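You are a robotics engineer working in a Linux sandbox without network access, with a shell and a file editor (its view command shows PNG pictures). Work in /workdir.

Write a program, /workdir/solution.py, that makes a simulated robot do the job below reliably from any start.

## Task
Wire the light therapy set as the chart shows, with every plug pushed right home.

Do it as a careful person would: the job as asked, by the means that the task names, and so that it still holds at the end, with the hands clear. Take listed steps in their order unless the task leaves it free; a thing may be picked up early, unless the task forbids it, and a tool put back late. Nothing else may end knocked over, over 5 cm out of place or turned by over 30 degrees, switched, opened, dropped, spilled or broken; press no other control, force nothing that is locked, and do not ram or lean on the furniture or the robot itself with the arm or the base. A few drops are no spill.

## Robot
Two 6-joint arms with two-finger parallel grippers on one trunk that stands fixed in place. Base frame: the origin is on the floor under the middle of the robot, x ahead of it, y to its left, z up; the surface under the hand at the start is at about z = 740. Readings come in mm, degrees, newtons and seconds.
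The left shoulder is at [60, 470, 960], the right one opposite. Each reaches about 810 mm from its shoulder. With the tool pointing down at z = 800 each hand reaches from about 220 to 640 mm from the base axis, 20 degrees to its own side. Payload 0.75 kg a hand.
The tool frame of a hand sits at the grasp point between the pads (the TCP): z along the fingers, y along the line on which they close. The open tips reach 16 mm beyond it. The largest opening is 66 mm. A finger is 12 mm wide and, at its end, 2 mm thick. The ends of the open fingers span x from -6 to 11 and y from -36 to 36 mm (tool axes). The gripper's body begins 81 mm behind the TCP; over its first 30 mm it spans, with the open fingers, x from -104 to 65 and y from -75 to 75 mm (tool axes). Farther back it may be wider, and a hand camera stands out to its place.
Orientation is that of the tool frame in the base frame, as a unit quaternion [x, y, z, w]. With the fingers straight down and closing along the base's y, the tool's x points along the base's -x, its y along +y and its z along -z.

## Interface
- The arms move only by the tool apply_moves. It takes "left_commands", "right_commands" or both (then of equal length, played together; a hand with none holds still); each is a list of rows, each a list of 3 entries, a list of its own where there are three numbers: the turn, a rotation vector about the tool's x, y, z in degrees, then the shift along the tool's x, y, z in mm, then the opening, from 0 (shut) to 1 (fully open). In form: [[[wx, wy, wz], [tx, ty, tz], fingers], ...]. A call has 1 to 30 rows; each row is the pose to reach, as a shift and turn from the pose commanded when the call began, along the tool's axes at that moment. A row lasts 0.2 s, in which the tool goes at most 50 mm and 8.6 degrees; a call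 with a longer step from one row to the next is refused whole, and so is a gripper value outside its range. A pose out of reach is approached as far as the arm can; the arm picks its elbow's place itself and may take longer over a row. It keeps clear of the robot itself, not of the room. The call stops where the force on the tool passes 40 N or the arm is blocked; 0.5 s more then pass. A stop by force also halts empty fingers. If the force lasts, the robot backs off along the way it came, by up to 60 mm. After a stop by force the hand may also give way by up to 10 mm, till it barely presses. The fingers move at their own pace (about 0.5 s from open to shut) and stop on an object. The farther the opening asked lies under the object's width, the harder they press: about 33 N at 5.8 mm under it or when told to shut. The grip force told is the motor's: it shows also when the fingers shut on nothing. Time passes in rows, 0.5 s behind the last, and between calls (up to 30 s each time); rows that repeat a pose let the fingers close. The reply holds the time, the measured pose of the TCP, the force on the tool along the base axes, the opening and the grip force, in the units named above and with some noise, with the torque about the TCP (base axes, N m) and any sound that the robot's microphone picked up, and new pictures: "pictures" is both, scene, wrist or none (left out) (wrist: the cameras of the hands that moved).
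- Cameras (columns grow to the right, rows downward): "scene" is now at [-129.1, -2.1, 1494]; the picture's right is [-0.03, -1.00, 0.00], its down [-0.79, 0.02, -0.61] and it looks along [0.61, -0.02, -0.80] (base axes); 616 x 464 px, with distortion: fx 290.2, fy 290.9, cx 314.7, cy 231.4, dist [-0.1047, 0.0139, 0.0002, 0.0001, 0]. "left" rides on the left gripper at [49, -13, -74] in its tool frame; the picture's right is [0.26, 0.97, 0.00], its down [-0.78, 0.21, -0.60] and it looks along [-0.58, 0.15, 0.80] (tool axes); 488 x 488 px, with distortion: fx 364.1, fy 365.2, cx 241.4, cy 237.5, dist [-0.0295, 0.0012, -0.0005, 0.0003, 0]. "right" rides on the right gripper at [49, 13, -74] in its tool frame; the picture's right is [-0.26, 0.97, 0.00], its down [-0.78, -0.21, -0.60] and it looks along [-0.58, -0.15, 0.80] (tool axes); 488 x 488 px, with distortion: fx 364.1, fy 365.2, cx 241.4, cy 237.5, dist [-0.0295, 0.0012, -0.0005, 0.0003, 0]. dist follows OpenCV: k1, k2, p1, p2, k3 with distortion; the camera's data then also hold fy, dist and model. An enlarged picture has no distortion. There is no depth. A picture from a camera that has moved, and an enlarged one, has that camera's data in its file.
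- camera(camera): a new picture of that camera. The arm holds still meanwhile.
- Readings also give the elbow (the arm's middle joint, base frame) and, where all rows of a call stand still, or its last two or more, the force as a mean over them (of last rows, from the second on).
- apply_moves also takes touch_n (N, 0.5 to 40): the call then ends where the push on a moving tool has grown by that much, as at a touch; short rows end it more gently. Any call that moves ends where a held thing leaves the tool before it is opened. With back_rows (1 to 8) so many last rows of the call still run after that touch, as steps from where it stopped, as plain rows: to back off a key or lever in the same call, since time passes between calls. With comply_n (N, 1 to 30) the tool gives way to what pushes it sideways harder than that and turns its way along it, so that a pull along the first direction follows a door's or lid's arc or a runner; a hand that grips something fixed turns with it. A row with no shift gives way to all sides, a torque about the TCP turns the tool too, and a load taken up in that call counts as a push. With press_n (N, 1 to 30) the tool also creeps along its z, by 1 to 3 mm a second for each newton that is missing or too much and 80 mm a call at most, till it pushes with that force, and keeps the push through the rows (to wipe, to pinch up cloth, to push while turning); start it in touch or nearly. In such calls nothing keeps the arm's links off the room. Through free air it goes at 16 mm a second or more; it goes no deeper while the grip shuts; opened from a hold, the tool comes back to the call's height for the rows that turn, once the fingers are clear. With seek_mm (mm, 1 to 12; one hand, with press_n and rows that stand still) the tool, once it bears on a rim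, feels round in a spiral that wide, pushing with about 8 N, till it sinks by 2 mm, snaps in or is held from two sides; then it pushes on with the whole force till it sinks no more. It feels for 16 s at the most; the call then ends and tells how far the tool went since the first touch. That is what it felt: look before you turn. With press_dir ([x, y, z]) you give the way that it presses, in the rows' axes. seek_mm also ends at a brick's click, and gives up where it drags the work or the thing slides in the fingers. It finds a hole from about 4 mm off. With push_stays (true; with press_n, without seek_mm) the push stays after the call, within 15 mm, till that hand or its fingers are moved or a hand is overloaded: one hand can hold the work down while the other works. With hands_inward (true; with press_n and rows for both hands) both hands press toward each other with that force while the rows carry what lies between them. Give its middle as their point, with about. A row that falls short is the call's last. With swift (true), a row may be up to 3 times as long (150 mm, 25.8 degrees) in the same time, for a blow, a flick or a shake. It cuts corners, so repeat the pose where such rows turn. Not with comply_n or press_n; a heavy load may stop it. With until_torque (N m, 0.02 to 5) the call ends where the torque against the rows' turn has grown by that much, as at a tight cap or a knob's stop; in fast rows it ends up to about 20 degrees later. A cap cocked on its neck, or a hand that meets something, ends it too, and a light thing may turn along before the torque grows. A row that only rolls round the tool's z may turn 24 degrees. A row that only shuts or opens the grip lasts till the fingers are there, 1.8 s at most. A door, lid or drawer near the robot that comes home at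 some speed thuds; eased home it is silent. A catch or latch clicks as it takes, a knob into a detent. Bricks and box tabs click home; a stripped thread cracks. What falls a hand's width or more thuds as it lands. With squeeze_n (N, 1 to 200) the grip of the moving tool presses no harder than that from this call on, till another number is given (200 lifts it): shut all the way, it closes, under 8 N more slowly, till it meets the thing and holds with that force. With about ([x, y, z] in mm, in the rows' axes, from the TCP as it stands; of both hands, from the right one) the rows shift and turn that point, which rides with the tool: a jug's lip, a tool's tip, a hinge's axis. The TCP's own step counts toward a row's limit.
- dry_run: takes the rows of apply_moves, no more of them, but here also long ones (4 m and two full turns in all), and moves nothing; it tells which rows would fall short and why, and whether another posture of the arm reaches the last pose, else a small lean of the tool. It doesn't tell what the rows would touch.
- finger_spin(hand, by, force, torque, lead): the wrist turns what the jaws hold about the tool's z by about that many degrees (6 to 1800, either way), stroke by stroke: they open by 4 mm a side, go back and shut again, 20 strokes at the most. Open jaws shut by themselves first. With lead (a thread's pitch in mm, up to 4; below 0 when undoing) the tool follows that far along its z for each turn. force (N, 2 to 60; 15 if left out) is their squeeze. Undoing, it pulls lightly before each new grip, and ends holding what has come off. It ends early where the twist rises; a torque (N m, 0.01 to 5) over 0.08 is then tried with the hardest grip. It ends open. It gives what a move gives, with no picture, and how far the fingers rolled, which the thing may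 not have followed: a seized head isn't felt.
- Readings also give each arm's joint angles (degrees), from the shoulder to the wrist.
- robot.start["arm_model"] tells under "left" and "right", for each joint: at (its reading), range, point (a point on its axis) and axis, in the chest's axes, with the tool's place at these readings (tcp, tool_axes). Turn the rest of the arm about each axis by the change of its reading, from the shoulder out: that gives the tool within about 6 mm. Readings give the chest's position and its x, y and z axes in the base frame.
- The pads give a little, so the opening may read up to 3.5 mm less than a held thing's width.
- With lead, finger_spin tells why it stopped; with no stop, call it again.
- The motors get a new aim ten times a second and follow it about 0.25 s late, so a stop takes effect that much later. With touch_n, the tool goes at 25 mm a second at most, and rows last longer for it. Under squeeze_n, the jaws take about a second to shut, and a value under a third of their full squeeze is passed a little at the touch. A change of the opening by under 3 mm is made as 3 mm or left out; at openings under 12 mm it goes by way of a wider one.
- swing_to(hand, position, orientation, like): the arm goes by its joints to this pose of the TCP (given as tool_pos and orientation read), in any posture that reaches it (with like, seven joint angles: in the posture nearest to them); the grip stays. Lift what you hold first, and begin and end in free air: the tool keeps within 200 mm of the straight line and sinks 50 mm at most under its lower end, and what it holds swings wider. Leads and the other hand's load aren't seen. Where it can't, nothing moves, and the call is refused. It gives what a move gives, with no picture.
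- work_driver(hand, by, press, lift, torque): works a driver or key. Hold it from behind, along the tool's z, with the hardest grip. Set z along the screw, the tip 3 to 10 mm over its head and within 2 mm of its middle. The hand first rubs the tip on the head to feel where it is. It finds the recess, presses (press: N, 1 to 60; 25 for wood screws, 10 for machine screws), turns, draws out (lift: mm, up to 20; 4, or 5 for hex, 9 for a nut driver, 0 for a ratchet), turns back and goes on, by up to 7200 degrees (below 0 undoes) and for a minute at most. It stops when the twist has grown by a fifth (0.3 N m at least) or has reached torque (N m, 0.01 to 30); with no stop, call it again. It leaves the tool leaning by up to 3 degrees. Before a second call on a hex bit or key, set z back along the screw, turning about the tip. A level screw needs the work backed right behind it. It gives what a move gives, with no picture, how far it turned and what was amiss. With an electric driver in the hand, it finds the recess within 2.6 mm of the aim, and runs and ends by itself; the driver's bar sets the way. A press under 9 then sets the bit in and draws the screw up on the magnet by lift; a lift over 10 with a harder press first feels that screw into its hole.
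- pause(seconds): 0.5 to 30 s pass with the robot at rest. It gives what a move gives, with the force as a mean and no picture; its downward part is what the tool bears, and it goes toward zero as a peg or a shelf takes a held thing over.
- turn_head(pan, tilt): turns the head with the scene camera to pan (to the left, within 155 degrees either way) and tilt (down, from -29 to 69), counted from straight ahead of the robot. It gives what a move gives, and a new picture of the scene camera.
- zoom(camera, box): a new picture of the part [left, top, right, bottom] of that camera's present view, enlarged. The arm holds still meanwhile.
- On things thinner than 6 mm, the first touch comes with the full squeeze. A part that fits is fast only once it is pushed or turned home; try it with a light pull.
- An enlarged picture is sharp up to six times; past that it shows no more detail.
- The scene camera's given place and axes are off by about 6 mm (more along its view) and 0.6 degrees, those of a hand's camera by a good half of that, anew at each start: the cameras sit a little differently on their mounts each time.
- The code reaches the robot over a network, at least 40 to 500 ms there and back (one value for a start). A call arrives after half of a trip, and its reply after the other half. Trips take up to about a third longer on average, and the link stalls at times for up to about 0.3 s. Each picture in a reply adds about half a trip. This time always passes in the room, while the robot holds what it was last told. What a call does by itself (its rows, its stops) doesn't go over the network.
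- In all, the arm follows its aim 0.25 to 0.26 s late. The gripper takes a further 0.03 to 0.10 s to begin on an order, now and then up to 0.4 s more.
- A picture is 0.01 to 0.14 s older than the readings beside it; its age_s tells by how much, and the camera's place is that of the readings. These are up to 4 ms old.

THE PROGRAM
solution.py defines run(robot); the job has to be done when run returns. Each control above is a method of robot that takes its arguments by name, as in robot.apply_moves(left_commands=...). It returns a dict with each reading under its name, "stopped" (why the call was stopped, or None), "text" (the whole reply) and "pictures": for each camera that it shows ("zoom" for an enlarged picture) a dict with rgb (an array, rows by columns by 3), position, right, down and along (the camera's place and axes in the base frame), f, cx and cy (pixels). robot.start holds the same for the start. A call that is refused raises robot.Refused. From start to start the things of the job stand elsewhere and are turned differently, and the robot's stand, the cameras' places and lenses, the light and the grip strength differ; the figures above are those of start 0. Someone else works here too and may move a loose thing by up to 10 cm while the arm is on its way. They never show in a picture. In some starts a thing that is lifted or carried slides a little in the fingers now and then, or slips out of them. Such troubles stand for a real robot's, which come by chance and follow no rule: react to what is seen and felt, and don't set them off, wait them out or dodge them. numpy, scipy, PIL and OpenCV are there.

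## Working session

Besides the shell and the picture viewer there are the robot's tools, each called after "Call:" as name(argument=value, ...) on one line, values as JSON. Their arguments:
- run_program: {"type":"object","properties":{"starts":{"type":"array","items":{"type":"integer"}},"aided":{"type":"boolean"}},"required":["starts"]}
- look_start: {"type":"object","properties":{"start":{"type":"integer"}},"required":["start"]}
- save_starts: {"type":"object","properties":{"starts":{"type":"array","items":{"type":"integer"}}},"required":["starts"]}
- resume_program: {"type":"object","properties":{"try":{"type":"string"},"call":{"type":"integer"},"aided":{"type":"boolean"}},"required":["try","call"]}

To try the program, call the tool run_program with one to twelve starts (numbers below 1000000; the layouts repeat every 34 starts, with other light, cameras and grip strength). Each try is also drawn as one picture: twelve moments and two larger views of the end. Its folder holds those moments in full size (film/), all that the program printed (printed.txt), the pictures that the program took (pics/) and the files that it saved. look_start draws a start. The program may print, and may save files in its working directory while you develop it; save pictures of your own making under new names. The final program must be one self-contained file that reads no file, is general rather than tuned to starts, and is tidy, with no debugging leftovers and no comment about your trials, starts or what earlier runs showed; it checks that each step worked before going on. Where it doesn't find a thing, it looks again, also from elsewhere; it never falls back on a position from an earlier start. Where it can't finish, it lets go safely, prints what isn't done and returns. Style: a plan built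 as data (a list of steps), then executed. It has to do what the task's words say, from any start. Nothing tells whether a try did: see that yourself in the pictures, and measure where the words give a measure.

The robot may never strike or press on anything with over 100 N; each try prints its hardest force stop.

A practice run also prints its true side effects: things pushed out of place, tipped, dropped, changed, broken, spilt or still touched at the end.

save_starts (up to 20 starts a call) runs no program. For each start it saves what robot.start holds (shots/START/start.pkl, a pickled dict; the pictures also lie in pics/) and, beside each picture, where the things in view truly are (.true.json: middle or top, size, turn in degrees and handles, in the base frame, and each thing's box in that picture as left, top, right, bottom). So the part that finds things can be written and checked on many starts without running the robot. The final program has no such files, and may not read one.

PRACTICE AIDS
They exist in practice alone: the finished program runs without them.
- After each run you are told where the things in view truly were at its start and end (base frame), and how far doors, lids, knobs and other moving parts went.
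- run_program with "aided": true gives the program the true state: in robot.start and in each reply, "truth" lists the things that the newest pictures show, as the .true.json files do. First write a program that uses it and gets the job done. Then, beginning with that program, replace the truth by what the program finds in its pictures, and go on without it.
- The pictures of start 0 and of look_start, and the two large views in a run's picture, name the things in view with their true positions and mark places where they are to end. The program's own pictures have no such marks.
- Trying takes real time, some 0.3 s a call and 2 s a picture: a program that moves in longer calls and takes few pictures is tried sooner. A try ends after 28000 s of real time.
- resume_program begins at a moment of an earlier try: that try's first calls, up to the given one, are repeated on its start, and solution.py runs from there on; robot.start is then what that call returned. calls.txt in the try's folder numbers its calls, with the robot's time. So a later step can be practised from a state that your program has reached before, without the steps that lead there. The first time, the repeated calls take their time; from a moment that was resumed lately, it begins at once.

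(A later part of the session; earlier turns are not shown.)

```bash
cd /workdir && sed -n 1300,1650p solution.py
```

```text
        third = plate(170, (225, TABLE), (700, TABLE + 150))
        boxes = [self.scene.box_round(third + [0, y, 0], 220) for y in (370, 0, -370)]
        views = [View(self.link.call("zoom", camera="scene", box=box)["pictures"]["zoom"]) for box in boxes]
        for view in views:
            view.camera = view.camera * self.head_mount
        missing = self.bench.locate(views) and self.bench.locate(views + self.scan())
        if missing:
            raise Setback(f"the {' and the '.join(missing)} can't be found")
        self.bench.views = [self.bench.masked(view) for view in views]
        return True

    def calibrate(self):
        """Calibrate each arm on the controller and on the device at its end of the table, and
        the head's camera on all three; gives whether they stood still meanwhile."""
        self.survey()
        devices = [self.bench.devices[name] for name in ("controller", "power pack", "timer")]
        calibration = Calibration(self.arms, self.scene.camera, devices)
        for arm, outer in zip(self.arms, (1, 2)):
            for index, stances in ((0, CONTROLLER_STANCES), (outer, OUTER_STANCES)):
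                for yaw, pitch, roll, distance in stances:
                    place = calibration.places[index]
                    target = place([0, 0 if index else 30 * arm.side, 45])
                    tools = [facing(target, place.yaw + (yaw - more) * arm.side, pitch + more / 3, roll * arm.side, distance)
                             for more in (0, 15, 30, -15)]
                    tools = [tool for tool in tools
                             if arm.strain(tool) < 4 and self.planner.clearance(tool, FULL_OPENING) > 25]
                    if tools:
                        self.travel(arm, tools[0])
                        calibration.add(arm, index)
            self.park(arm)
        self.survey()
        if min(map(len, calibration.sights.values())) < 4 or any(
                norm((place.inverse() * device.pose).vector()) > 4 for place, device in zip(calibration.rough, devices)):
            return False
        self.head_mount = calibration.head_mount
        for device in self.bench.devices.values():
            device.pose = calibration.corrected(device.pose)
        return True

    def inspect(self, arms, device, colour, attempt=0):
        """Look at a socket from close by with an empty hand and note just where its device stands; gives the picture."""
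        socket, aside = device.socket(colour), SIDE_VIEWS[(self.setbacks + attempt) % len(SIDE_VIEWS)]
        pitches = (-15, -5, 5, 15, 25) if colour in device.entered else (15, 25, 5, 35)
        view = self.look_from(*self.planner.vantage(arms, socket.p, socket.yaw + aside, pitches, 190))
        starts = device.pose, settle_on_table(view.camera, slide(view, device.model, device.pose, 25))
        match = max((Match(view, device.model, start, IN_HAND_VIEW, (12, 8, 5, 3, 2, 2), prior=device.pose)
                     for start in starts), key=Match.support)
        if match.share() < 0.38:
            raise Setback(f"the {device.name} is not where it was")
        device.pose = match.pose
        return view

    def stand_out(self, arms, device, colour):
        """How far the plug in a socket stands out; infinite if none is seen in it. A plug
        that doesn't seem to be home is looked at from other sides too."""
        gaps = [math.inf]
        for attempt in range(len(SIDE_VIEWS)):
            view, socket = self.inspect(arms, device, colour, attempt), device.socket(colour)
            fit = max((Match(view, plug_model(colour), socket.ahead(-gap), (3, 1, 1, 0.1, 3, 2), (6, 4, 3, 2, 2), solid=True)
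                       for gap in np.arange(0, PIN_LENGTH[colour], 3.0)), key=lambda match: match.agree.sum())
            filled = share_of(colour, view, fit.pose([(x, y, 0) for x in range(-34, -10, 2) for y in (-2, 0, 2)]))
            if fit.share() > 0.25 and fit.share() + filled > 0.8:
                gaps.append(-socket.inverse()(fit.pose.p)[0])
            if gaps[-1] < HOME_GAP:
                break
        return min(gaps)

    def find_plugs(self, colour):
        """The loose plugs of a lead. Where the head's camera leaves a doubt, the hands look too."""
        plugs = self.bench.loose_plugs(colour)
        if not plugs or plugs[0][0] < 1.0 or len(self.snags) > 1:
            self.bench.views += [self.bench.masked(view) for view in self.scan()]
            plugs = self.bench.loose_plugs(colour)
        return [pose for _, pose in plugs]

    # -- handling plugs and cords

    def hover(self, arm, tool):
        """A picture from above a grip."""
        return self.bench.masked(self.look_from(arm, tool.ahead(0, 0, -HOVER), 50))

    def pick(self, arm, colour, plug, pitch):
        """Take up a lying plug; gives its pose in the tool's frame. Till it is held, its place counts as a snag."""
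        self.snags.append(plug.p)
        view = self.hover(arm, plug * plug_grip(pitch))
        guesses = [pose for _, pose in spot_plugs(view, colour, plug.p, (55, 55), 1.0)[:3]] + [plug]
        matches = [match_plug(view, colour, pose, (8, 8, 6, 8, 3, 12), 15) for pose in guesses]
        match = max(matches, key=lambda m: m.support() + m.share(0) - norm(m.pose.p - plug.p) / 100)
        if match.share(0) < 0.45:
            raise Setback(f"no {colour} plug is made out where one seemed to lie")
        plug = upright(match.pose)
        other = cord_in_way(view, colour, plug, wary=self.tries["held back"] > 0)
        hold = other and self.planner.best_hold(self.planner.holds_to_uncover(other, plug, view))
        if hold and self.tries["uncovered"] < MOST_LIFTS * (1 + self.tries["held back"]):
            self.tries["uncovered"] += 1
            self.snags.pop()
            self.haul(other, *hold)
            raise Setback(f"the {other} cord had to be lifted off the {colour} plug first")
        if self.planner.pick_effort(arm, plug * plug_grip(pitch)) == math.inf or self.bench.room([plug([-14, 0, 0])]) < 0:
            raise Setback(f"the {colour} plug lies out of this grip's reach")
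        over_pin = plug([(x, 0, z) for x in range(0, int(PIN_LENGTH[colour]) + 1, 5) for z in (15, 25)])
        roofed = self.bench.room(over_pin) < 8 or cord_over_pin(view, colour, plug, (0, 10, 20))
        arm.opening = PICK_OPENING + 5
        arm.go((plug * plug_grip(pitch)).ahead(0, 0, -22), 15)
        view = arm.hide_fingers(arm.look(plug([[8, 0, 0], [-44, 0, 0]]), 170))
        match = match_plug(view, colour, plug, (4, 4, 3, 8, 2, 5), 40)
        if match.share(0) < 0.4:
            raise Setback(f"the {colour} plug has moved")
        held = self.grasp(arm, colour, upright(match.pose), pitch)
        self.carried = held, arm.pose() * held
        self.handled.add(colour)
        self.snags.clear()
        self.lift(arm, -plug.R[:, 0] * (PIN_LENGTH[colour] + 15) * roofed)
        return held

    def lift(self, arm, back):
        """Raise a plug. One whose pin lies under something is first drawn back, as far as the hand can go."""
        start = arm.pose()
        back = next((part * back for part in (1, 0.7, 0.4)
                     if self.planner.effort(arm, [start.moved(part * back + 11 * UP)], 15) < math.inf), 0 * back)
        for shift in (11 * UP, back + 11 * UP) * int(back.any()) + (back + 40 * UP,):
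            arm.go(start.moved(shift), 10, learn=False)

    def grasp(self, arm, colour, plug, pitch):
        """From just above a plug, come down round it and shut the fingers; gives its pose in the tool's frame."""
        grip = plug_grip(pitch)
        self.descend(arm, plug * grip)
        arm.grip(0)
        held = Pose(grip.inverse().R, arm.pose().inverse()(plug.p) * [1, 0, 1])
        if not 11 < arm.value("width") < 14.6:
            raise Setback(f"the fingers did not shut on the {colour} plug alone")
        return held

    @staticmethod
    def descend(arm, tool):
        """Come down the last way to a grip, without pressing on anything that lies under the fingers."""
        arm.opening = PICK_OPENING
        for back in (14, 9):
            arm.go(tool.ahead(0, 0, -back), 8)
        for _ in range(3):
            short = tool.inverse()(arm.pose().p)[2]
            if short < -12.5:
                raise Setback("something lies under the fingers")
            arm.go(tool, 4, learn=False)
            if abs(arm.pose().p[2] - tool.p[2]) < 1.2:
                break

    @staticmethod
    def release(arm):
        arm.follow([arm.pose()], learn=False)
        arm.grip(PICK_OPENING + 5)
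        arm.go(arm.pose().ahead(0, 0, -45), 12, learn=False)

    def lay_down(self, arm, held, place, above=0.5):
        tool, self.carried = place * held.inverse(), None
        self.travel(arm, tool.moved([0, 0, 40]), 20)
        arm.go(tool.moved([0, 0, above + 5.5]), 10)
        arm.go(tool.moved([0, 0, above]), learn=False)
        self.release(arm)

    def let_go(self):
        """Open the hands after a setback; a plug that is being carried is first put back."""
        self.setbacks += 1
        for arm in self.arms:
            if arm.opening == 0 and self.carried and arm.value("width") > 9:
                held, place = self.carried
                with contextlib.suppress(Setback):
                    arm.go((arm.pose() * held).ahead(-25) * held.inverse(), 10, learn=False)
                    self.lay_down(arm, held, place, 4)
            if arm.opening == 0:
                with contextlib.suppress(Setback):
                    self.release(arm)
        self.carried = None

    def haul(self, colour, arm, cord, pitch, shift):
        """Shift a lead by a light hold on its cord."""
        view = self.hover(arm, cord * cord_grip(pitch))
        seen = [(norm(pose.p - cord.p) + 40 * doubt + abs(wrap(pose.yaw + yaw - cord.yaw)) / 2, pose.turned(yaw))
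                for pose, doubt in spot_cords(view, colour, cord.p, (35, 35), 1.0, 9) for yaw in (0, 180)]
        tools = [pose * cord_grip(pitch) for miss, pose in sorted(seen, key=lambda pair: pair[0]) if miss < 75]
        tool = next((tool for tool in tools if self.planner.pick_effort(arm, tool) < math.inf), None)
        if not tool:
            raise Setback(f"the {colour} cord can't be taken where it seemed to lie")
        self.descend(arm, tool)
        arm.grip(0, CORD_SQUEEZE)
        for part, height in ((0.2, 18), (0.9, 30), (1, 18)):
            if arm.value("width") > CORD_RADIUS / 2:
                arm.go(tool.moved(part * shift + height * UP), 8, learn=False)
        self.release(arm)
        if len(self.bench.plugged(colour)) == 2:
            self.slip_out(arm, self.bench.plugged(colour))

    @staticmethod
    def slip_out(arm, sockets):
        """Leave a loop with the fingers pointing between its two sockets, so that it slides off if it hangs on one."""
        middle = np.mean([socket([-38, 0, 0]) for socket in sockets], axis=0)
        z = turn([0, 0, heading(middle - shoulder(arm.side))]) @ hand_frame(30).R[:, 2]
        x = unit(np.cross(arm.pose().R[:, 1], z))
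        for back in (155, 265):
            arm.go(Pose(np.c_[x, np.cross(z, x), z], middle - back * z), 15, learn=False)

    def clear(self, colour, plugs):
        """Swing aside a finished lead whose loop lies over this one and would catch its plugs; gives whether
        one was. A loop that has been swung may stand off the table, so it isn't taken a second time."""
        loop = self.tries["cleared"] < MOST_LIFTS and self.bench.loop_over(colour, plugs)
        hold = loop and self.planner.best_hold(self.planner.holds_to_swing(*loop, plugs))
        if hold:
            self.tries["cleared"] += 1
            self.haul(loop[0], *hold)
            self.tries["cleared"] = MOST_LIFTS
        return bool(hold)

    def fetch(self, colour, socket, ways, first):
        """A loose plug and the way to take it to a socket. Where there is none, the lead is
        cleared or a plug is brought to a better place instead, and None is given."""
        plugs = self.find_plugs(colour)
        if plugs and colour not in self.handled and self.clear(colour, plugs):
            return None
        if colour not in self.handled and not self.snags:
            plugs = sorted(plugs, key=lambda plug: plug.p[0], reverse=first == "far")[:1]
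        if self.bench.plugged(colour):
            plugs = plugs[:1]
        free = [plug for plug in plugs if sum(norm(plug.p - snag) < 20 for snag in self.snags) < 2
                and not (self.bench.under_own_cord(colour, plug) and self.tries["drawn"] < MOST_LIFTS)]
        if free:
            way, plug = min(((self.planner.best_way(plug, ways), plug) for plug in free), key=lambda pair: pair[0].effort)
            if way.effort < ways[0].effort + 6 + 5 * self.tries["ferried"]:
                return plug, way
            ferry = self.planner.ferry(colour, free, ways)
            if ferry:
                arm, plug, pitch, place = ferry
                held = self.pick(arm, colour, plug, pitch)
                self.carry(arm, colour, (place * held.inverse()).moved([0, 0, 40]))
                self.lay_down(arm, held, place)
                self.tries["ferried"] += 1
                return None
            if way.effort < math.inf:
                return plug, way
        self.snags.clear()
        self.tries["drawn"] += 1
        if len(self.bench.views) <= 3:
            self.bench.views += [self.bench.masked(view) for view in self.scan()]
        hold = self.planner.best_hold(self.planner.holds_to_draw(colour, plugs[0] if plugs else None, socket))
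        if not hold:
            raise Setback(f"the {colour} cord can't be got hold of")
        self.haul(colour, *hold)
        return None

    # -- the steps

    def connect(self, name, colour, first="near"):
        """One round of work on a socket; gives whether its plug is home."""
        device = self.bench.devices[name]
        self.survey()
        if colour in device.home and self.stand_out(self.arms, device, colour) < HOME_GAP:
            return True
        device.home.discard(colour)
        ways = self.planner.ways_in(device.socket(colour), colour)
        if not ways:
            raise Setback(f"no hand reaches the {name}'s {colour} socket")
        if colour in device.entered:
            way = ways[0]
            gap = self.stand_out([way.arm], device, colour)
            if gap == math.inf:
                device.entered.discard(colour)
                raise Setback(f"the {colour} plug has come out of the {name}")
            plug = rolled(device.socket(colour), way.roll).ahead(-gap)
            way.arm.opening = PICK_OPENING + 5
            self.travel(way.arm, (plug * plug_grip(way.pitch)).ahead(0, 0, -45))
            work = Plugging(self.planner, way, device, colour, self.grasp(way.arm, colour, plug, way.pitch))
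            if gap < 3 * CORD_RADIUS and self.tries["pushed"] >= 2:
                self.tries["pushed"] = 0
                work.start_afresh()
        else:
            found = self.fetch(colour, device.socket(colour), ways, first)
            if not found:
                return False
            plug, way = found
            self.inspect([way.arm], device, colour)
            work = Plugging(self.planner, way, device, colour, self.pick(way.arm, colour, plug, way.pitch))
            self.carry(way.arm, colour, work.tool(-55).moved([0, 0, 35]))
            work.start_pin()
            self.carried = None
        before = device.pose
        self.tries["pushed"] += 1
        work.push_home()
        if work.snapped():
            device.home.add(colour)
        self.release(way.arm)
        gap = self.stand_out([way.arm], device, colour)
        device.slid += before.inverse()(device.pose.p)[0]
        if gap < (HOME_GAP if work.snapped() else 0.5):
            device.home.add(colour)
        else:
            device.home.discard(colour)
        return colour in device.home

    def confirm(self, name, colour):
        """See that a plug is still home, and work on it if it isn't; gives whether it is."""
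        device = self.bench.devices[name]
        with contextlib.suppress(Setback):
            if colour in device.home and self.stand_out(self.arms, device, colour) < HOME_GAP:
                return True
        return self.connect(name, colour)


# ---------------------------------------------------------------- the plan

# The chart joins each socket of the controller to the device that takes the lead of its colour. The ends
# are listed in the order of work, with the plug of the coiled lead (near or far) that is taken for the first.
WIRING = [("black", "power pack", "controller", "far"), ("blue", "blue panel", "controller", "near"),
          ("yellow", "controller", "timer", "near"), ("red", "red panel", "controller", "near")]

# A step's action gives whether it is done; it is called till it is, so many rounds at the most.
Step = namedtuple("Step", "aim action arguments rounds vital")


def make_plan():
    sockets = [(name, colour, first) for colour, *names, first in WIRING for name in names]
    return ([Step("find the devices", Job.survey, (), 3, True), Step("calibrate the arms", Job.calibrate, (), 4, True)]
            + [Step(f"{colour} plug home in the {name}", Job.connect, (name, colour, first), 18, False)
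               for name, colour, first in sockets]
            + [Step(f"{colour} plug home in the {name}", Job.confirm, (name, colour), 8, False)
               for name, colour, _ in sorted(sockets, key=lambda socket: socket[0])]
            + [Step("hands clear", Job.withdraw, (), 3, False)])


def carry_out(job, step):
    """Work at a step; gives None once it is done, else what last went wrong."""
    job.tries.clear()
    trouble = "it did not come right"
    for _ in range(step.rounds):
        try:
            if step.action(job, *step.arguments):
                return None
        except (Setback, np.linalg.LinAlgError, cv2.error) as setback:
            trouble = str(setback)
            job.let_go()
    return trouble


def run(robot):
    job, plan = Job(robot), make_plan()
    troubles = {step.aim: "not begun" for step in plan}
    for step in plan:
        troubles[step.aim] = carry_out(job, step)
        if step.vital and troubles[step.aim]:
            troubles[plan[-1].aim] = carry_out(job, plan[-1])
            break
    undone = [f"{aim} ({trouble})" for aim, trouble in troubles.items() if trouble]
    print("Not done: " + "; ".join(undone) if undone else "All eight plugs are home.")
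```

```bash
cd /workdir && cat dev/steps.py; ls runs/040_start100 | head -20; grep -nE "^(STEP|step|SETBACK|swing|STRESS)" runs/040_start100/trace.txt | head -50
```

```text
"""python3 dev/steps.py run [cols] : rectified top views of each survey"""
exec(open('/workdir/dev/dv.py').read())
run=sys.argv[1]; cols=int(sys.argv[2]) if len(sys.argv)>2 else 3; only=[int(a) for a in sys.argv[3:]]
C=calls(run); ns=[n for n in C if C[n][0]=='zoom' and C[n][1]['camera']=='scene']
groups=[]
for n in ns:
    if groups and n==groups[-1][-1]+1 and C[n][1]['box']!=C[groups[-1][0]][1]['box']: groups[-1].append(n)
    else: groups.append([n])
k=1.7
xs,ys=np.arange(620,215,-k),np.arange(460,-460,-k)
grid=np.dstack([*np.meshgrid(xs,ys,indexing='ij'),np.full((len(xs),len(ys)),752.)])
ims=[];last=None
for g in groups[1:]:
    if only and not any(g[0]>=a and g[0]<=b for a,b in zip(only[::2],only[1::2])): continue
    im=np.zeros(grid.shape,np.float32)
    for n in g[:2]:
        v=View(pic(run,C,n)); px=v.project(grid); s=v.shows(px); im[s]=v.sample(px)[s]
    if last is not None and (abs(cv2.GaussianBlur(im-last,(0,0),1.5)).max(2)>40).mean()<0.002: continue
    last=im
    im=np.ascontiguousarray(im[...,::-1].astype(np.uint8)); cv2.putText(im,str(g[0]),(3,14),0,0.5,(255,0,255),1); ims.append(im)
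sheet(ims,cols,len(ys))
calls.pkl
calls.txt
film
film.png
pics
printed.txt
s0061.jpg
s0093.jpg
s0096.jpg
s0103.jpg
s0108.jpg
s0111.jpg
s0118.jpg
s0126.jpg
s0160.jpg
s0173.jpg
s0176.jpg
s0182.jpg
s0191.jpg
s0199.jpg
1:STEP survey () 0 0.0
9:STEP calibrate () 8 7.2
94:STEP connect ('power pack', 'black', 'far') 52 87.9
218:STEP connect ('controller', 'black', 'far') 118 188.6
269:STEP connect ('controller', 'black', 'far') 149 226.2
342:STEP connect ('blue panel', 'blue', 'near') 191 287.6
420:STEP connect ('blue panel', 'blue', 'near') 235 339.1
458:STEP connect ('blue panel', 'blue', 'near') 259 369.8
548:STEP connect ('controller', 'blue', 'near') 309 462.6
638:STEP connect ('controller', 'yellow', 'near') 359 556.0
733:STEP connect ('timer', 'yellow', 'near') 410 630.1
847:STEP connect ('red panel', 'red', 'near') 471 729.6
856:swing blue 94
873:STEP connect ('red panel', 'red', 'near') 492 769.3
914:STEP connect ('red panel', 'red', 'near') 517 806.0
1015:STEP connect ('controller', 'red', 'near') 572 905.5
1106:STEP confirm ('blue panel', 'blue') 623 997.2
1112:STEP confirm ('controller', 'black') 626 1003.5
1118:STEP confirm ('controller', 'blue') 629 1010.5
1123:STEP confirm ('controller', 'yellow') 631 1012.0
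1128:STEP confirm ('controller', 'red') 633 1013.7
1133:STEP confirm ('power pack', 'black') 635 1015.2
1139:STEP confirm ('red panel', 'red') 638 1021.2
1145:STEP confirm ('timer', 'yellow') 641 1026.8
1150:STEP withdraw () 643 1028.9
1152:STEP stress () 644 1031.8
1158:STRESS
1182:STEP stress () 667 1063.2
1188:STRESS
1212:STEP withdraw () 690 1091.2
```

```bash
cd /workdir && python3 dev/steps.py 040_start100 3 && ls -la dev/m.png
```

```text
-rw-r--r-- 1 agent agent 2013119 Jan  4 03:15 dev/m.png
```

View /workdir/dev/m.png

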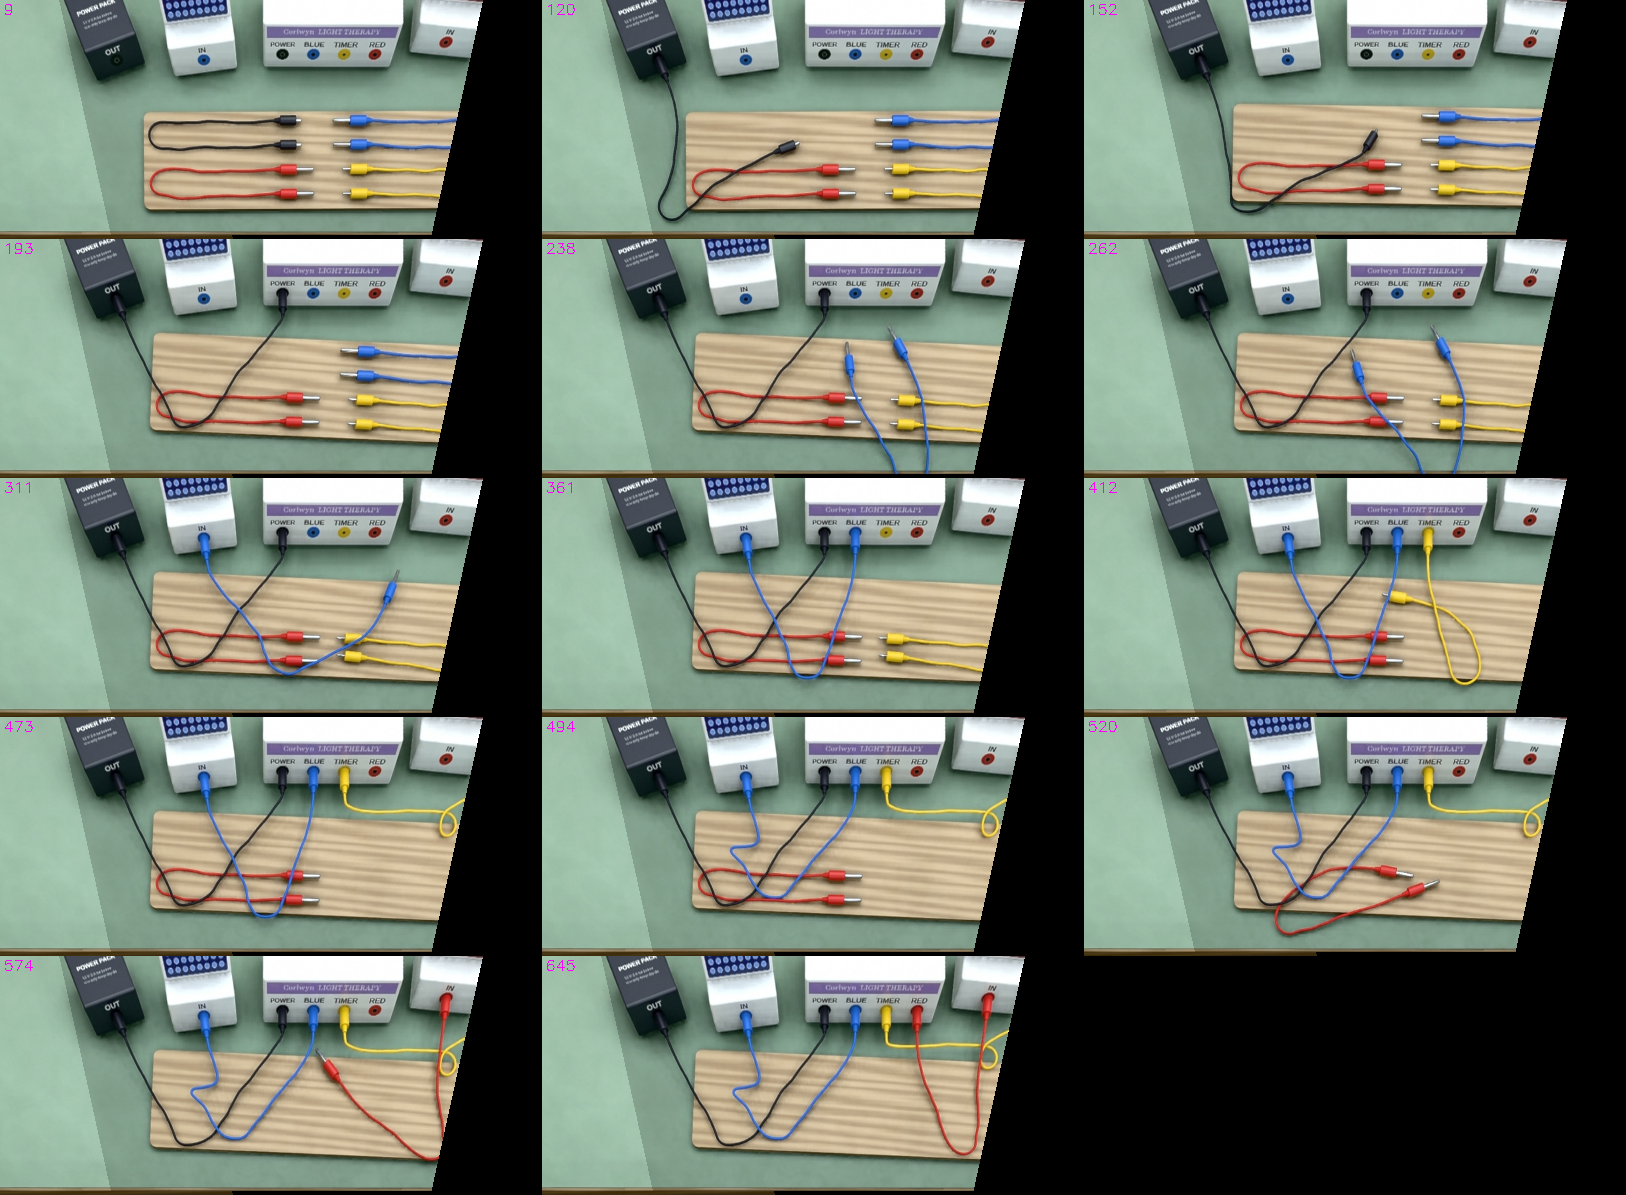

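```bash
cd /workdir; cmp solution.py dev/final_041.py; grep -nE "trace|dev|truth|open\(|pickle" solution.py | grep -v device | head
```

```text
(no output)
```

Call:
run_program(starts=[361,362,369,353,358,356,363,366,367,370,371,352])

```text
start 361: the program ran to its end; ended at 1557 s after 831 calls; force stops 0; side effects: none; picture: runs/041_start361/film.png
truly, at the start (base frame, mm): red lead middle [311.0, 211.0, 752.0]; red plug middle [297.0, 67.0, 756.0], turned -53.0 degrees; red plug middle [339.0, 69.0, 756.0], turned -3.0 degrees; yellow lead middle [331.0, -176.0, 752.0]; yellow plug middle [303.0, -41.0, 756.0], turned -172.0 degrees; yellow plug middle [345.0, -39.0, 756.0], turned -163.0 degrees; black lead middle [395.0, 216.0, 752.0]; black plug middle [381.0, 81.0, 756.0], turned -27.0 degrees; black plug middle [423.0, 84.0, 756.0], turned -89.0 degrees; blue lead middle [415.0, -171.0, 752.0]; blue plug middle [387.0, -29.0, 756.0], turned -2.0 degrees; blue plug middle [428.0, -27.0, 756.0], turned -170.0 degrees; lead board middle [363.0, 20.0, 744.0], turned -87.0 degrees; light controller middle [584.0, 18.0, 782.0], turned -79.0 degrees; red light panel middle [567.0, -193.0, 813.0], turned -84.0 degrees; blue light panel middle [600.0, 221.0, 813.0], turned -75.0 degrees
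truly, at the end (base frame, mm): red lead middle [394.0, -156.0, 758.0]; red plug middle [520.0, -198.0, 770.0], turned 96.0 degrees; red plug middle [536.0, -70.0, 770.0], turned 100.0 degrees; yellow lead middle [486.0, -183.0, 755.0]; yellow plug middle [518.0, -21.0, 770.0], turned -82.0 degrees; yellow plug middle [534.0, -329.0, 770.0], turned -120.0 degrees; black lead middle [408.0, 225.0, 756.0]; black plug middle [496.0, 82.0, 770.0], turned -77.0 degrees; black plug middle [538.0, 370.0, 770.0], turned -74.0 degrees; blue lead middle [419.0, 98.0, 769.0]; blue plug middle [554.0, 210.0, 770.0], turned 105.0 degrees; blue plug middle [516.0, 32.0, 770.0], turned 102.0 degrees; session timer middle [585.0, -347.0, 782.0], turned -110.0 degrees; power pack middle [601.0, 383.0, 771.0], turned -78.0 degrees; red light panel middle [566.0, -193.0, 813.0], turned -84.0 degrees
All eight plugs are home.

start 362: the program ran to its end; ended at 1055 s after 628 calls; force stops 0; side effects: none; picture: runs/041_start362/film.png
truly, at the start (base frame, mm): red lead middle [306.0, 182.0, 752.0]; red plug middle [293.0, 38.0, 756.0], turned -53.0 degrees; red plug middle [335.0, 40.0, 756.0], turned -3.0 degrees; yellow lead middle [327.0, -205.0, 752.0]; yellow plug middle [299.0, -70.0, 756.0], turned -172.0 degrees; yellow plug middle [341.0, -68.0, 756.0], turned -163.0 degrees; black lead middle [390.0, 187.0, 752.0]; black plug middle [376.0, 52.0, 756.0], turned -27.0 degrees; black plug middle [418.0, 55.0, 756.0], turned -89.0 degrees; blue lead middle [411.0, -200.0, 752.0]; blue plug middle [383.0, -58.0, 756.0], turned -2.0 degrees; blue plug middle [424.0, -55.0, 756.0], turned -170.0 degrees; lead board middle [359.0, -9.0, 744.0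], turned -87.0 degrees; red light panel middle [593.0, -265.0, 813.0], turned -97.0 degrees; blue light panel middle [572.0, 175.0, 813.0], turned -59.0 degrees; session timer middle [593.0, -394.0, 782.0], turned -83.0 degrees
truly, at the end (base frame, mm): red lead middle [401.0, -212.0, 757.0]; red plug middle [547.0, -259.0, 770.0], turned 82.0 degrees; red plug middle [526.0, -128.0, 770.0], turned 88.0 degrees; yellow lead middle [477.0, -249.0, 757.0]; yellow plug middle [518.0, -76.0, 770.0], turned -92.0 degrees; yellow plug middle [539.0, -399.0, 770.0], turned -84.0 degrees; black lead middle [411.0, 170.0, 756.0]; black plug middle [516.0, 28.0, 770.0], turned -87.0 degrees; black plug middle [532.0, 309.0, 770.0], turned -88.0 degrees; blue lead middle [396.0, 44.0, 757.0]; blue plug middle [532.0, 151.0, 770.0], turned 121.0 degrees; blue plug middle [526.0, -24.0, 770.0], turned -91.0 degrees; session timer middle [594.0, -393.0, 782.0], turned -84.0 degrees; power pack middle [596.0, 310.0, 771.0], turned -89.0 degrees; red light panel middle [593.0, -265.0, 813.0], turned -97.0 degrees
All eight plugs are home.

start 369: the program ran to its end; ended at 1163 s after 624 calls; force stops 0; side effects: none; picture: runs/041_start369/film.png
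truly, at the start (base frame, mm): red lead middle [322.0, 218.0, 752.0]; red plug middle [301.0, 75.0, 756.0], turned -56.0 degrees; red plug middle [343.0, 75.0, 756.0], turned -6.0 degrees; yellow lead middle [321.0, -169.0, 752.0]; yellow plug middle [300.0, -33.0, 756.0], turned -175.0 degrees; yellow plug middle [342.0, -34.0, 756.0], turned -166.0 degrees; black lead middle [406.0, 218.0, 752.0]; black plug middle [385.0, 85.0, 756.0], turned -31.0 degrees; black plug middle [427.0, 84.0, 756.0], turned -93.0 degrees; blue lead middle [405.0, -169.0, 752.0]; blue plug middle [385.0, -26.0, 756.0], turned -6.0 degrees; blue plug middle [426.0, -26.0, 756.0], turned -173.0 degrees; lead board middle [364.0, 24.0, 744.0], turned -90.0 degrees; blue light panel middle [589.0, 211.0, 813.0], turned -79.0 degrees; light controller middle [568.0, -9.0, 782.0], turned -93.0 degrees; red light panel middle [592.0, -218.0, 813.0], turned -97.0 degrees
truly, at the end (base frame, mm): red lead middle [386.0, -165.0, 757.0]; red plug middle [546.0, -212.0, 770.0], turned 79.0 degrees; red plug middle [501.0, -84.0, 770.0], turned 86.0 degrees; yellow lead middle [462.0, -213.0, 756.0]; yellow plug middle [495.0, -32.0, 770.0], turned -92.0 degrees; yellow plug middle [535.0, -359.0, 770.0], turned -97.0 degrees; black lead middle [425.0, 211.0, 758.0]; black plug middle [538.0, 346.0, 770.0], turned -71.0 degrees; black plug middle [497.0, 73.0, 770.0], turned -87.0 degrees; blue lead middle [418.0, 146.0, 758.0]; blue plug middle [543.0, 202.0, 770.0], turned 103.0 degrees; blue plug middle [505.0, 20.0, 770.0], turned -93.0 degrees; session timer middle [589.0, -364.0, 782.0], turned -95.0 degrees; power pack middle [600.0, 365.0, 771.0], turned -73.0 degrees
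All eight plugs are home.

start 353: the program ran to its end; ended at 1012 s after 644 calls; force stops 0; side effects: none; picture: runs/041_start353/film.png
truly, at the start (base frame, mm): red lead middle [328.0, 167.0, 752.0]; red plug middle [304.0, 23.0, 756.0], turned -57.0 degrees; red plug middle [346.0, 23.0, 756.0], turned -7.0 degrees; yellow lead middle [320.0, -221.0, 752.0]; yellow plug middle [301.0, -85.0, 756.0], turned -176.0 degrees; yellow plug middle [344.0, -86.0, 756.0], turned -167.0 degrees; black lead middle [412.0, 165.0, 752.0]; black plug middle [388.0, 32.0, 756.0], turned -32.0 degrees; black plug middle [430.0, 31.0, 756.0], turned -93.0 degrees; blue lead middle [404.0, -222.0, 752.0]; blue plug middle [386.0, -78.0, 756.0], turned -7.0 degrees; blue plug middle [428.0, -79.0, 756.0], turned -174.0 degrees; lead board middle [366.0, -28.0, 744.0], turned -91.0 degrees; blue light panel middle [570.0, 101.0, 813.0], turned -72.0 degrees; light controller middle [592.0, -115.0, 782.0], turned -96.0 degrees; red light panel middle [568.0, -314.0, 813.0], turned -111.0 degrees
truly, at the end (base frame, mm): red lead middle [388.0, -252.0, 758.0]; red plug middle [524.0, -298.0, 770.0], turned 69.0 degrees; red plug middle [519.0, -186.0, 770.0], turned -94.0 degrees; yellow lead middle [487.0, -305.0, 758.0]; yellow plug middle [517.0, -133.0, 770.0], turned -97.0 degrees; yellow plug middle [542.0, -473.0, 770.0], turned -90.0 degrees; black lead middle [428.0, 111.0, 756.0]; black plug middle [527.0, -29.0, 770.0], turned -96.0 degrees; black plug middle [557.0, 247.0, 770.0], turned -71.0 degrees; blue lead middle [396.0, -27.0, 759.0]; blue plug middle [525.0, 89.0, 770.0], turned 107.0 degrees; blue plug middle [531.0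, -82.0, 770.0], turned 102.0 degrees; red light panel middle [568.0, -314.0, 813.0], turned -111.0 degrees; session timer middle [596.0, -472.0, 782.0], turned -89.0 degrees
All eight plugs are home.

start 358: the program ran to its end; ended at 1003 s after 620 calls; force stops 0; side effects: none; picture: runs/041_start358/film.png
truly, at the start (base frame, mm): red lead middle [315.0, 260.0, 752.0]; red plug middle [294.0, 116.0, 756.0], turned -56.0 degrees; red plug middle [335.0, 116.0, 756.0], turned -6.0 degrees; yellow lead middle [314.0, -128.0, 752.0]; yellow plug middle [293.0, 8.0, 756.0], turned -175.0 degrees; yellow plug middle [335.0, 8.0, 756.0], turned -166.0 degrees; black lead middle [399.0, 260.0, 752.0]; black plug middle [378.0, 126.0, 756.0], turned -31.0 degrees; black plug middle [420.0, 126.0, 756.0], turned -93.0 degrees; blue lead middle [397.0, -128.0, 752.0]; blue plug middle [377.0, 16.0, 756.0], turned -6.0 degrees; blue plug middle [419.0, 16.0, 756.0], turned -173.0 degrees; lead board middle [356.0, 66.0, 744.0], turned -90.0 degrees; red light panel middle [574.0, -93.0, 813.0], turned -100.0 degrees; light controller middle [583.0, 105.0, 782.0], turned -90.0 degrees; session timer middle [597.0, -223.0, 782.0], turned -98.0 degrees
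truly, at the end (base frame, mm): red lead middle [382.0, -32.0, 758.0]; red plug middle [528.0, -85.0, 770.0], turned 80.0 degrees; red plug middle [519.0, 28.0, 770.0], turned -91.0 degrees; yellow lead middle [415.0, -69.0, 757.0]; yellow plug middle [511.0, 79.0, 770.0], turned 94.0 degrees; yellow plug middle [543.0, -215.0, 770.0], turned -99.0 degrees; black lead middle [430.0, 337.0, 756.0]; black plug middle [509.0, 184.0, 770.0], turned -81.0 degrees; black plug middle [572.0, 448.0, 770.0], turned -105.0 degrees; blue lead middle [402.0, 222.0, 757.0]; blue plug middle [560.0, 292.0, 770.0], turned 97.0 degrees; blue plug middle [519.0, 132.0, 770.0], turned 91.0 degrees
All eight plugs are home.

start 356: the program ran to its end; ended at 1051 s after 612 calls; force stops 0; side effects: none; picture: runs/041_start356/film.png
truly, at the start (base frame, mm): red lead middle [322.0, 307.0, 752.0]; red plug middle [298.0, 164.0, 756.0], turned -57.0 degrees; red plug middle [340.0, 163.0, 756.0], turned -7.0 degrees; yellow lead middle [315.0, -80.0, 752.0]; yellow plug middle [296.0, 56.0, 756.0], turned -176.0 degrees; yellow plug middle [338.0, 55.0, 756.0], turned -167.0 degrees; black lead middle [406.0, 306.0, 752.0]; black plug middle [382.0, 173.0, 756.0], turned -31.0 degrees; black plug middle [424.0, 172.0, 756.0], turned -93.0 degrees; blue lead middle [399.0, -82.0, 752.0]; blue plug middle [381.0, 62.0, 756.0], turned -6.0 degrees; blue plug middle [422.0, 62.0, 756.0], turned -174.0 degrees; lead board middle [360.0, 113.0, 744.0], turned -91.0 degrees; red light panel middle [587.0, -152.0, 813.0], turned -94.0 degrees; light controller middle [570.0, 40.0, 782.0], turned -98.0 degrees; session timer middle [583.0, -320.0, 782.0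], turned -104.0 degrees
truly, at the end (base frame, mm): red lead middle [382.0, -105.0, 757.0]; red plug middle [541.0, -148.0, 770.0], turned 85.0 degrees; red plug middle [497.0, -29.0, 770.0], turned -97.0 degrees; yellow lead middle [481.0, -144.0, 756.0]; yellow plug middle [496.0, 23.0, 770.0], turned 84.0 degrees; yellow plug middle [530.0, -306.0, 770.0], turned 78.0 degrees; black lead middle [400.0, 267.0, 757.0]; black plug middle [507.0, 127.0, 770.0], turned 17.0 degrees; black plug middle [525.0, 391.0, 770.0], turned -89.0 degrees; blue lead middle [402.0, 212.0, 758.0]; blue plug middle [540.0, 253.0, 770.0], turned -106.0 degrees; blue plug middle [511.0, 74.0, 770.0], turned -100.0 degrees; lead board middle [360.0, 113.0, 744.0], turned -91.0 degrees; session timer middle [583.0, -320.0, 782.0], turned -104.0 degrees; power pack middle [590.0, 391.0, 771.0], turned -91.0 degrees; blue light panel middle [584.0, 240.0, 813.0], turned -106.0 degrees
All eight plugs are home.

start 363: the program ran to its end; ended at 1014 s after 626 calls; force stops 0; side effects: none; picture: runs/041_start363/film.png
truly, at the start (base frame, mm): red lead middle [319.0, 98.0, 752.0]; red plug middle [295.0, -46.0, 756.0], turned -56.0 degrees; red plug middle [337.0, -46.0, 756.0], turned -7.0 degrees; yellow lead middle [313.0, -290.0, 752.0]; yellow plug middle [294.0, -154.0, 756.0], turned -176.0 degrees; yellow plug middle [336.0, -154.0, 756.0], turned -167.0 degrees; black lead middle [403.0, 97.0, 752.0]; black plug middle [379.0, -37.0, 756.0], turned -31.0 degrees; black plug middle [421.0, -37.0, 756.0], turned -93.0 degrees; blue lead middle [397.0, -291.0, 752.0]; blue plug middle [378.0, -147.0, 756.0], turned -6.0 degrees; blue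 plug middle [420.0, -148.0, 756.0], turned -173.0 degrees; lead board middle [358.0, -97.0, 744.0], turned -91.0 degrees; blue light panel middle [609.0, 112.0, 813.0], turned -57.0 degrees; light controller middle [588.0, -109.0, 782.0], turned -103.0 degrees; red light panel middle [584.0, -309.0, 813.0], turned -96.0 degrees
truly, at the end (base frame, mm): red lead middle [385.0, -242.0, 757.0]; red plug middle [536.0, -310.0, 770.0], turned 85.0 degrees; red plug middle [509.0, -171.0, 770.0], turned 75.0 degrees; yellow lead middle [415.0, -280.0, 756.0]; yellow plug middle [512.0, -119.0, 770.0], turned -103.0 degrees; yellow plug middle [513.0, -450.0, 770.0], turned -89.0 degrees; black lead middle [416.0, 129.0, 756.0]; black plug middle [533.0, -16.0, 770.0], turned -99.0 degrees; black plug middle [526.0, 259.0, 770.0], turned 84.0 degrees; blue lead middle [419.0, 17.0, 758.0]; blue plug middle [569.0, 88.0, 770.0], turned 123.0 degrees; blue plug middle [531.0, -70.0, 770.0], turned 98.0 degrees; session timer middle [567.0, -446.0, 782.0], turned -86.0 degrees; lead board middle [358.0, -97.0, 744.0], turned -91.0 degrees; red light panel middle [583.0, -313.0, 813.0], turned -94.0 degrees
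All eight plugs are home.

start 366: the program ran to its end; ended at 1016 s after 609 calls; force stops 0; side effects: none; picture: runs/041_start366/film.png
truly, at the start (base frame, mm): red lead middle [326.0, 256.0, 752.0]; red plug middle [301.0, 112.0, 756.0], turned -57.0 degrees; red plug middle [343.0, 111.0, 756.0], turned -7.0 degrees; yellow lead middle [316.0, -132.0, 752.0]; yellow plug middle [298.0, 4.0, 756.0], turned -176.0 degrees; yellow plug middle [340.0, 3.0, 756.0], turned -168.0 degrees; black lead middle [410.0, 254.0, 752.0]; black plug middle [386.0, 121.0, 756.0], turned -32.0 degrees; black plug middle [428.0, 119.0, 756.0], turned -94.0 degrees; blue lead middle [400.0, -134.0, 752.0]; blue plug middle [383.0, 10.0, 756.0], turned -7.0 degrees; blue plug middle [424.0, 9.0, 756.0], turned -174.0 degrees; lead board middle [363.0, 61.0, 744.0], turned -92.0 degrees; red light panel middle [568.0, -177.0, 813.0], turned -103.0 degrees; light controller middle [577.0, 44.0, 782.0], turned -87.0 degrees
truly, at the end (base frame, mm): red lead middle [379.0, -102.0, 758.0]; red plug middle [523.0, -166.0, 770.0], turned 77.0 degrees; red plug middle [516.0, -37.0, 770.0], turned 91.0 degrees; yellow lead middle [462.0, -164.0, 757.0]; yellow plug middle [506.0, 14.0, 770.0], turned -87.0 degrees; yellow plug middle [528.0, -306.0, 770.0], turned -106.0 degrees; black lead middle [401.0, 264.0, 756.0]; black plug middle [499.0, 119.0, 770.0], turned -84.0 degrees; black plug middle [529.0, 400.0, 770.0], turned -77.0 degrees; blue lead middle [400.0, 163.0, 758.0]; blue plug middle [555.0, 252.0, 770.0], turned 112.0 degrees; blue plug middle [512.0, 67.0, 770.0], turned 98.0 degrees; session timer middle [581.0, -316.0, 782.0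], turned -101.0 degrees; power pack middle [593.0, 408.0, 771.0], turned -83.0 degrees
All eight plugs are home.

start 367: the program ran to its end; ended at 1180 s after 736 calls; force stops 0; side effects: none; picture: runs/041_start367/film.png
truly, at the start (base frame, mm): red lead middle [312.0, 204.0, 752.0]; red plug middle [297.0, 60.0, 756.0], turned -54.0 degrees; red plug middle [338.0, 61.0, 756.0], turned -4.0 degrees; yellow lead middle [326.0, -183.0, 752.0]; yellow plug middle [300.0, -48.0, 756.0], turned -173.0 degrees; yellow plug middle [342.0, -47.0, 756.0], turned -164.0 degrees; black lead middle [396.0, 208.0, 752.0]; black plug middle [380.0, 73.0, 756.0], turned -28.0 degrees; black plug middle [422.0, 75.0, 756.0], turned -90.0 degrees; blue lead middle [410.0, -180.0, 752.0]; blue plug middle [384.0, -37.0, 756.0], turned -3.0 degrees; blue plug middle [426.0, -36.0, 756.0], turned -171.0 degrees; lead board middle [361.0, 12.0, 744.0], turned -88.0 degrees; light controller middle [567.0, 7.0, 782.0], turned -87.0 degrees; red light panel middle [617.0, -197.0, 813.0], turned -91.0 degrees; blue light panel middle [590.0, 215.0, 813.0], turned -94.0 degrees
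truly, at the end (base frame, mm): red lead middle [409.0, -175.0, 756.0]; red plug middle [569.0, -197.0, 770.0], turned 88.0 degrees; red plug middle [507.0, -74.0, 770.0], turned 91.0 degrees; yellow lead middle [474.0, -203.0, 758.0]; yellow plug middle [497.0, -23.0, 770.0], turned -87.0 degrees; yellow plug middle [554.0, -350.0, 770.0], turned -106.0 degrees; black lead middle [406.0, 222.0, 756.0]; black plug middle [490.0, 82.0, 770.0], turned -85.0 degrees; black plug middle [545.0, 359.0, 770.0], turned -69.0 degrees; blue lead middle [391.0, 145.0, 760.0]; blue plug middle [544.0, 218.0, 770.0], turned 87.0 degrees; blue plug middle [502.0, 30.0, 770.0], turned 93.0 degrees; session timer middle [607.0, -360.0, 782.0], turned -100.0 degrees
All eight plugs are home.

start 370: the program ran to its end; ended at 1170 s after 613 calls; force stops 0; side effects: none; picture: runs/041_start370/film.png
truly, at the start (base frame, mm): red lead middle [306.0, 215.0, 752.0]; red plug middle [294.0, 70.0, 756.0], turned -52.0 degrees; red plug middle [335.0, 72.0, 756.0], turned -3.0 degrees; yellow lead middle [328.0, -172.0, 752.0]; yellow plug middle [299.0, -38.0, 756.0], turned -171.0 degrees; yellow plug middle [342.0, -36.0, 756.0], turned -163.0 degrees; black lead middle [390.0, 220.0, 752.0]; black plug middle [377.0, 85.0, 756.0], turned -27.0 degrees; black plug middle [419.0, 87.0, 756.0], turned -89.0 degrees; blue lead middle [412.0, -168.0, 752.0]; blue plug middle [383.0, -25.0, 756.0], turned -2.0 degrees; blue plug middle [425.0, -23.0, 756.0], turned -169.0 degrees; lead board middle [359.0, 23.0, 744.0], turned -87.0 degrees; blue light panel middle [591.0, 209.0, 813.0], turned -104.0 degrees; light controller middle [568.0, 1.0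, 782.0], turned -93.0 degrees; power pack middle [599.0, 355.0, 771.0], turned -84.0 degrees
truly, at the end (base frame, mm): red lead middle [374.0, -131.0, 756.0]; red plug middle [525.0, -179.0, 770.0], turned 71.0 degrees; red plug middle [500.0, -73.0, 770.0], turned 84.0 degrees; yellow lead middle [459.0, -178.0, 760.0]; yellow plug middle [495.0, -21.0, 770.0], turned -94.0 degrees; yellow plug middle [532.0, -331.0, 770.0], turned -96.0 degrees; black lead middle [401.0, 221.0, 756.0]; black plug middle [499.0, 84.0, 770.0], turned -82.0 degrees; black plug middle [535.0, 348.0, 770.0], turned -77.0 degrees; blue lead middle [416.0, 180.0, 757.0]; blue plug middle [545.0, 221.0, 770.0], turned -108.0 degrees; blue plug middle [506.0, 31.0, 770.0], turned 88.0 degrees; session timer middle [586.0, -335.0, 782.0], turned -94.0 degrees
All eight plugs are home.

start 371: the program ran to its end; ended at 1028 s after 637 calls; force stops 0; side effects: none; picture: runs/041_start371/film.png
truly, at the start (base frame, mm): red lead middle [331.0, 171.0, 752.0]; red plug middle [305.0, 28.0, 756.0], turned -58.0 degrees; red plug middle [346.0, 27.0, 756.0], turned -8.0 degrees; yellow lead middle [317.0, -217.0, 752.0]; yellow plug middle [301.0, -80.0, 756.0], turned -177.0 degrees; yellow plug middle [343.0, -82.0, 756.0], turned -168.0 degrees; black lead middle [415.0, 168.0, 752.0]; black plug middle [389.0, 35.0, 756.0], turned -32.0 degrees; black plug middle [431.0, 34.0, 756.0], turned -94.0 degrees; blue lead middle [401.0, -219.0, 752.0]; blue plug middle [385.0, -75.0, 756.0], turned -7.0 degrees; blue plug middle [427.0, -76.0, 756.0], turned -175.0 degrees; lead board middle [366.0, -24.0, 744.0], turned -92.0 degrees; blue light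 panel middle [606.0, 191.0, 813.0], turned -74.0 degrees; light controller middle [585.0, -10.0, 782.0], turned -97.0 degrees; power pack middle [577.0, 374.0, 771.0], turned -63.0 degrees
truly, at the end (base frame, mm): red lead middle [381.0, -145.0, 758.0]; red plug middle [531.0, -198.0, 770.0], turned 89.0 degrees; red plug middle [512.0, -79.0, 770.0], turned 83.0 degrees; yellow lead middle [427.0, -179.0, 757.0]; yellow plug middle [510.0, -26.0, 770.0], turned -98.0 degrees; yellow plug middle [554.0, -340.0, 770.0], turned -103.0 degrees; black lead middle [404.0, 206.0, 756.0]; black plug middle [522.0, 78.0, 770.0], turned -87.0 degrees; black plug middle [519.0, 345.0, 770.0], turned 110.0 degrees; blue lead middle [406.0, 108.0, 758.0]; blue plug middle [561.0, 178.0, 770.0], turned 107.0 degrees; blue plug middle [525.0, 25.0, 770.0], turned 83.0 degrees; power pack middle [577.0, 374.0, 771.0], turned -63.0 degrees
All eight plugs are home.

start 352: the program ran to its end; ended at 1042 s after 612 calls; force stops 0; side effects: none; picture: runs/041_start352/film.png
truly, at the start (base frame, mm): red lead middle [314.0, 183.0, 752.0]; red plug middle [294.0, 39.0, 756.0], turned -55.0 degrees; red plug middle [335.0, 40.0, 756.0], turned -5.0 degrees; yellow lead middle [316.0, -204.0, 752.0]; yellow plug middle [294.0, -69.0, 756.0], turned -174.0 degrees; yellow plug middle [336.0, -68.0, 756.0], turned -166.0 degrees; black lead middle [398.0, 184.0, 752.0]; black plug middle [377.0, 50.0, 756.0], turned -30.0 degrees; black plug middle [419.0, 51.0, 756.0], turned -92.0 degrees; blue lead middle [400.0, -204.0, 752.0]; blue plug middle [378.0, -60.0, 756.0], turned -5.0 degrees; blue plug middle [420.0, -60.0, 756.0], turned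 -172.0 degrees; lead board middle [357.0, -10.0, 744.0], turned -90.0 degrees; red light panel middle [567.0, -214.0, 813.0], turned -91.0 degrees; light controller middle [590.0, 0.0, 782.0], turned -90.0 degrees; blue light panel middle [560.0, 218.0, 813.0], turned -71.0 degrees
truly, at the end (base frame, mm): red lead middle [383.0, -145.0, 757.0]; red plug middle [520.0, -214.0, 770.0], turned 87.0 degrees; red plug middle [526.0, -78.0, 770.0], turned -94.0 degrees; yellow lead middle [463.0, -185.0, 759.0]; yellow plug middle [518.0, -26.0, 770.0], turned -91.0 degrees; yellow plug middle [531.0, -338.0, 770.0], turned -89.0 degrees; black lead middle [395.0, 208.0, 756.0]; black plug middle [516.0, 78.0, 770.0], turned 50.0 degrees; black plug middle [503.0, 357.0, 770.0], turned -66.0 degrees; blue lead middle [384.0, 97.0, 758.0]; blue plug middle [515.0, 204.0, 770.0], turned 109.0 degrees; blue plug middle [526.0, 26.0, 770.0], turned 91.0 degrees; power pack middle [563.0, 379.0, 771.0], turned -70.0 degrees; session timer middle [585.0, -336.0, 782.0], turned -88.0 degrees; blue light panel middle [559.0, 219.0, 813.0], turned -72.0 degrees; red light panel middle [567.0, -215.0, 813.0], turned -91.0 degrees
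All eight plugs are home.
```

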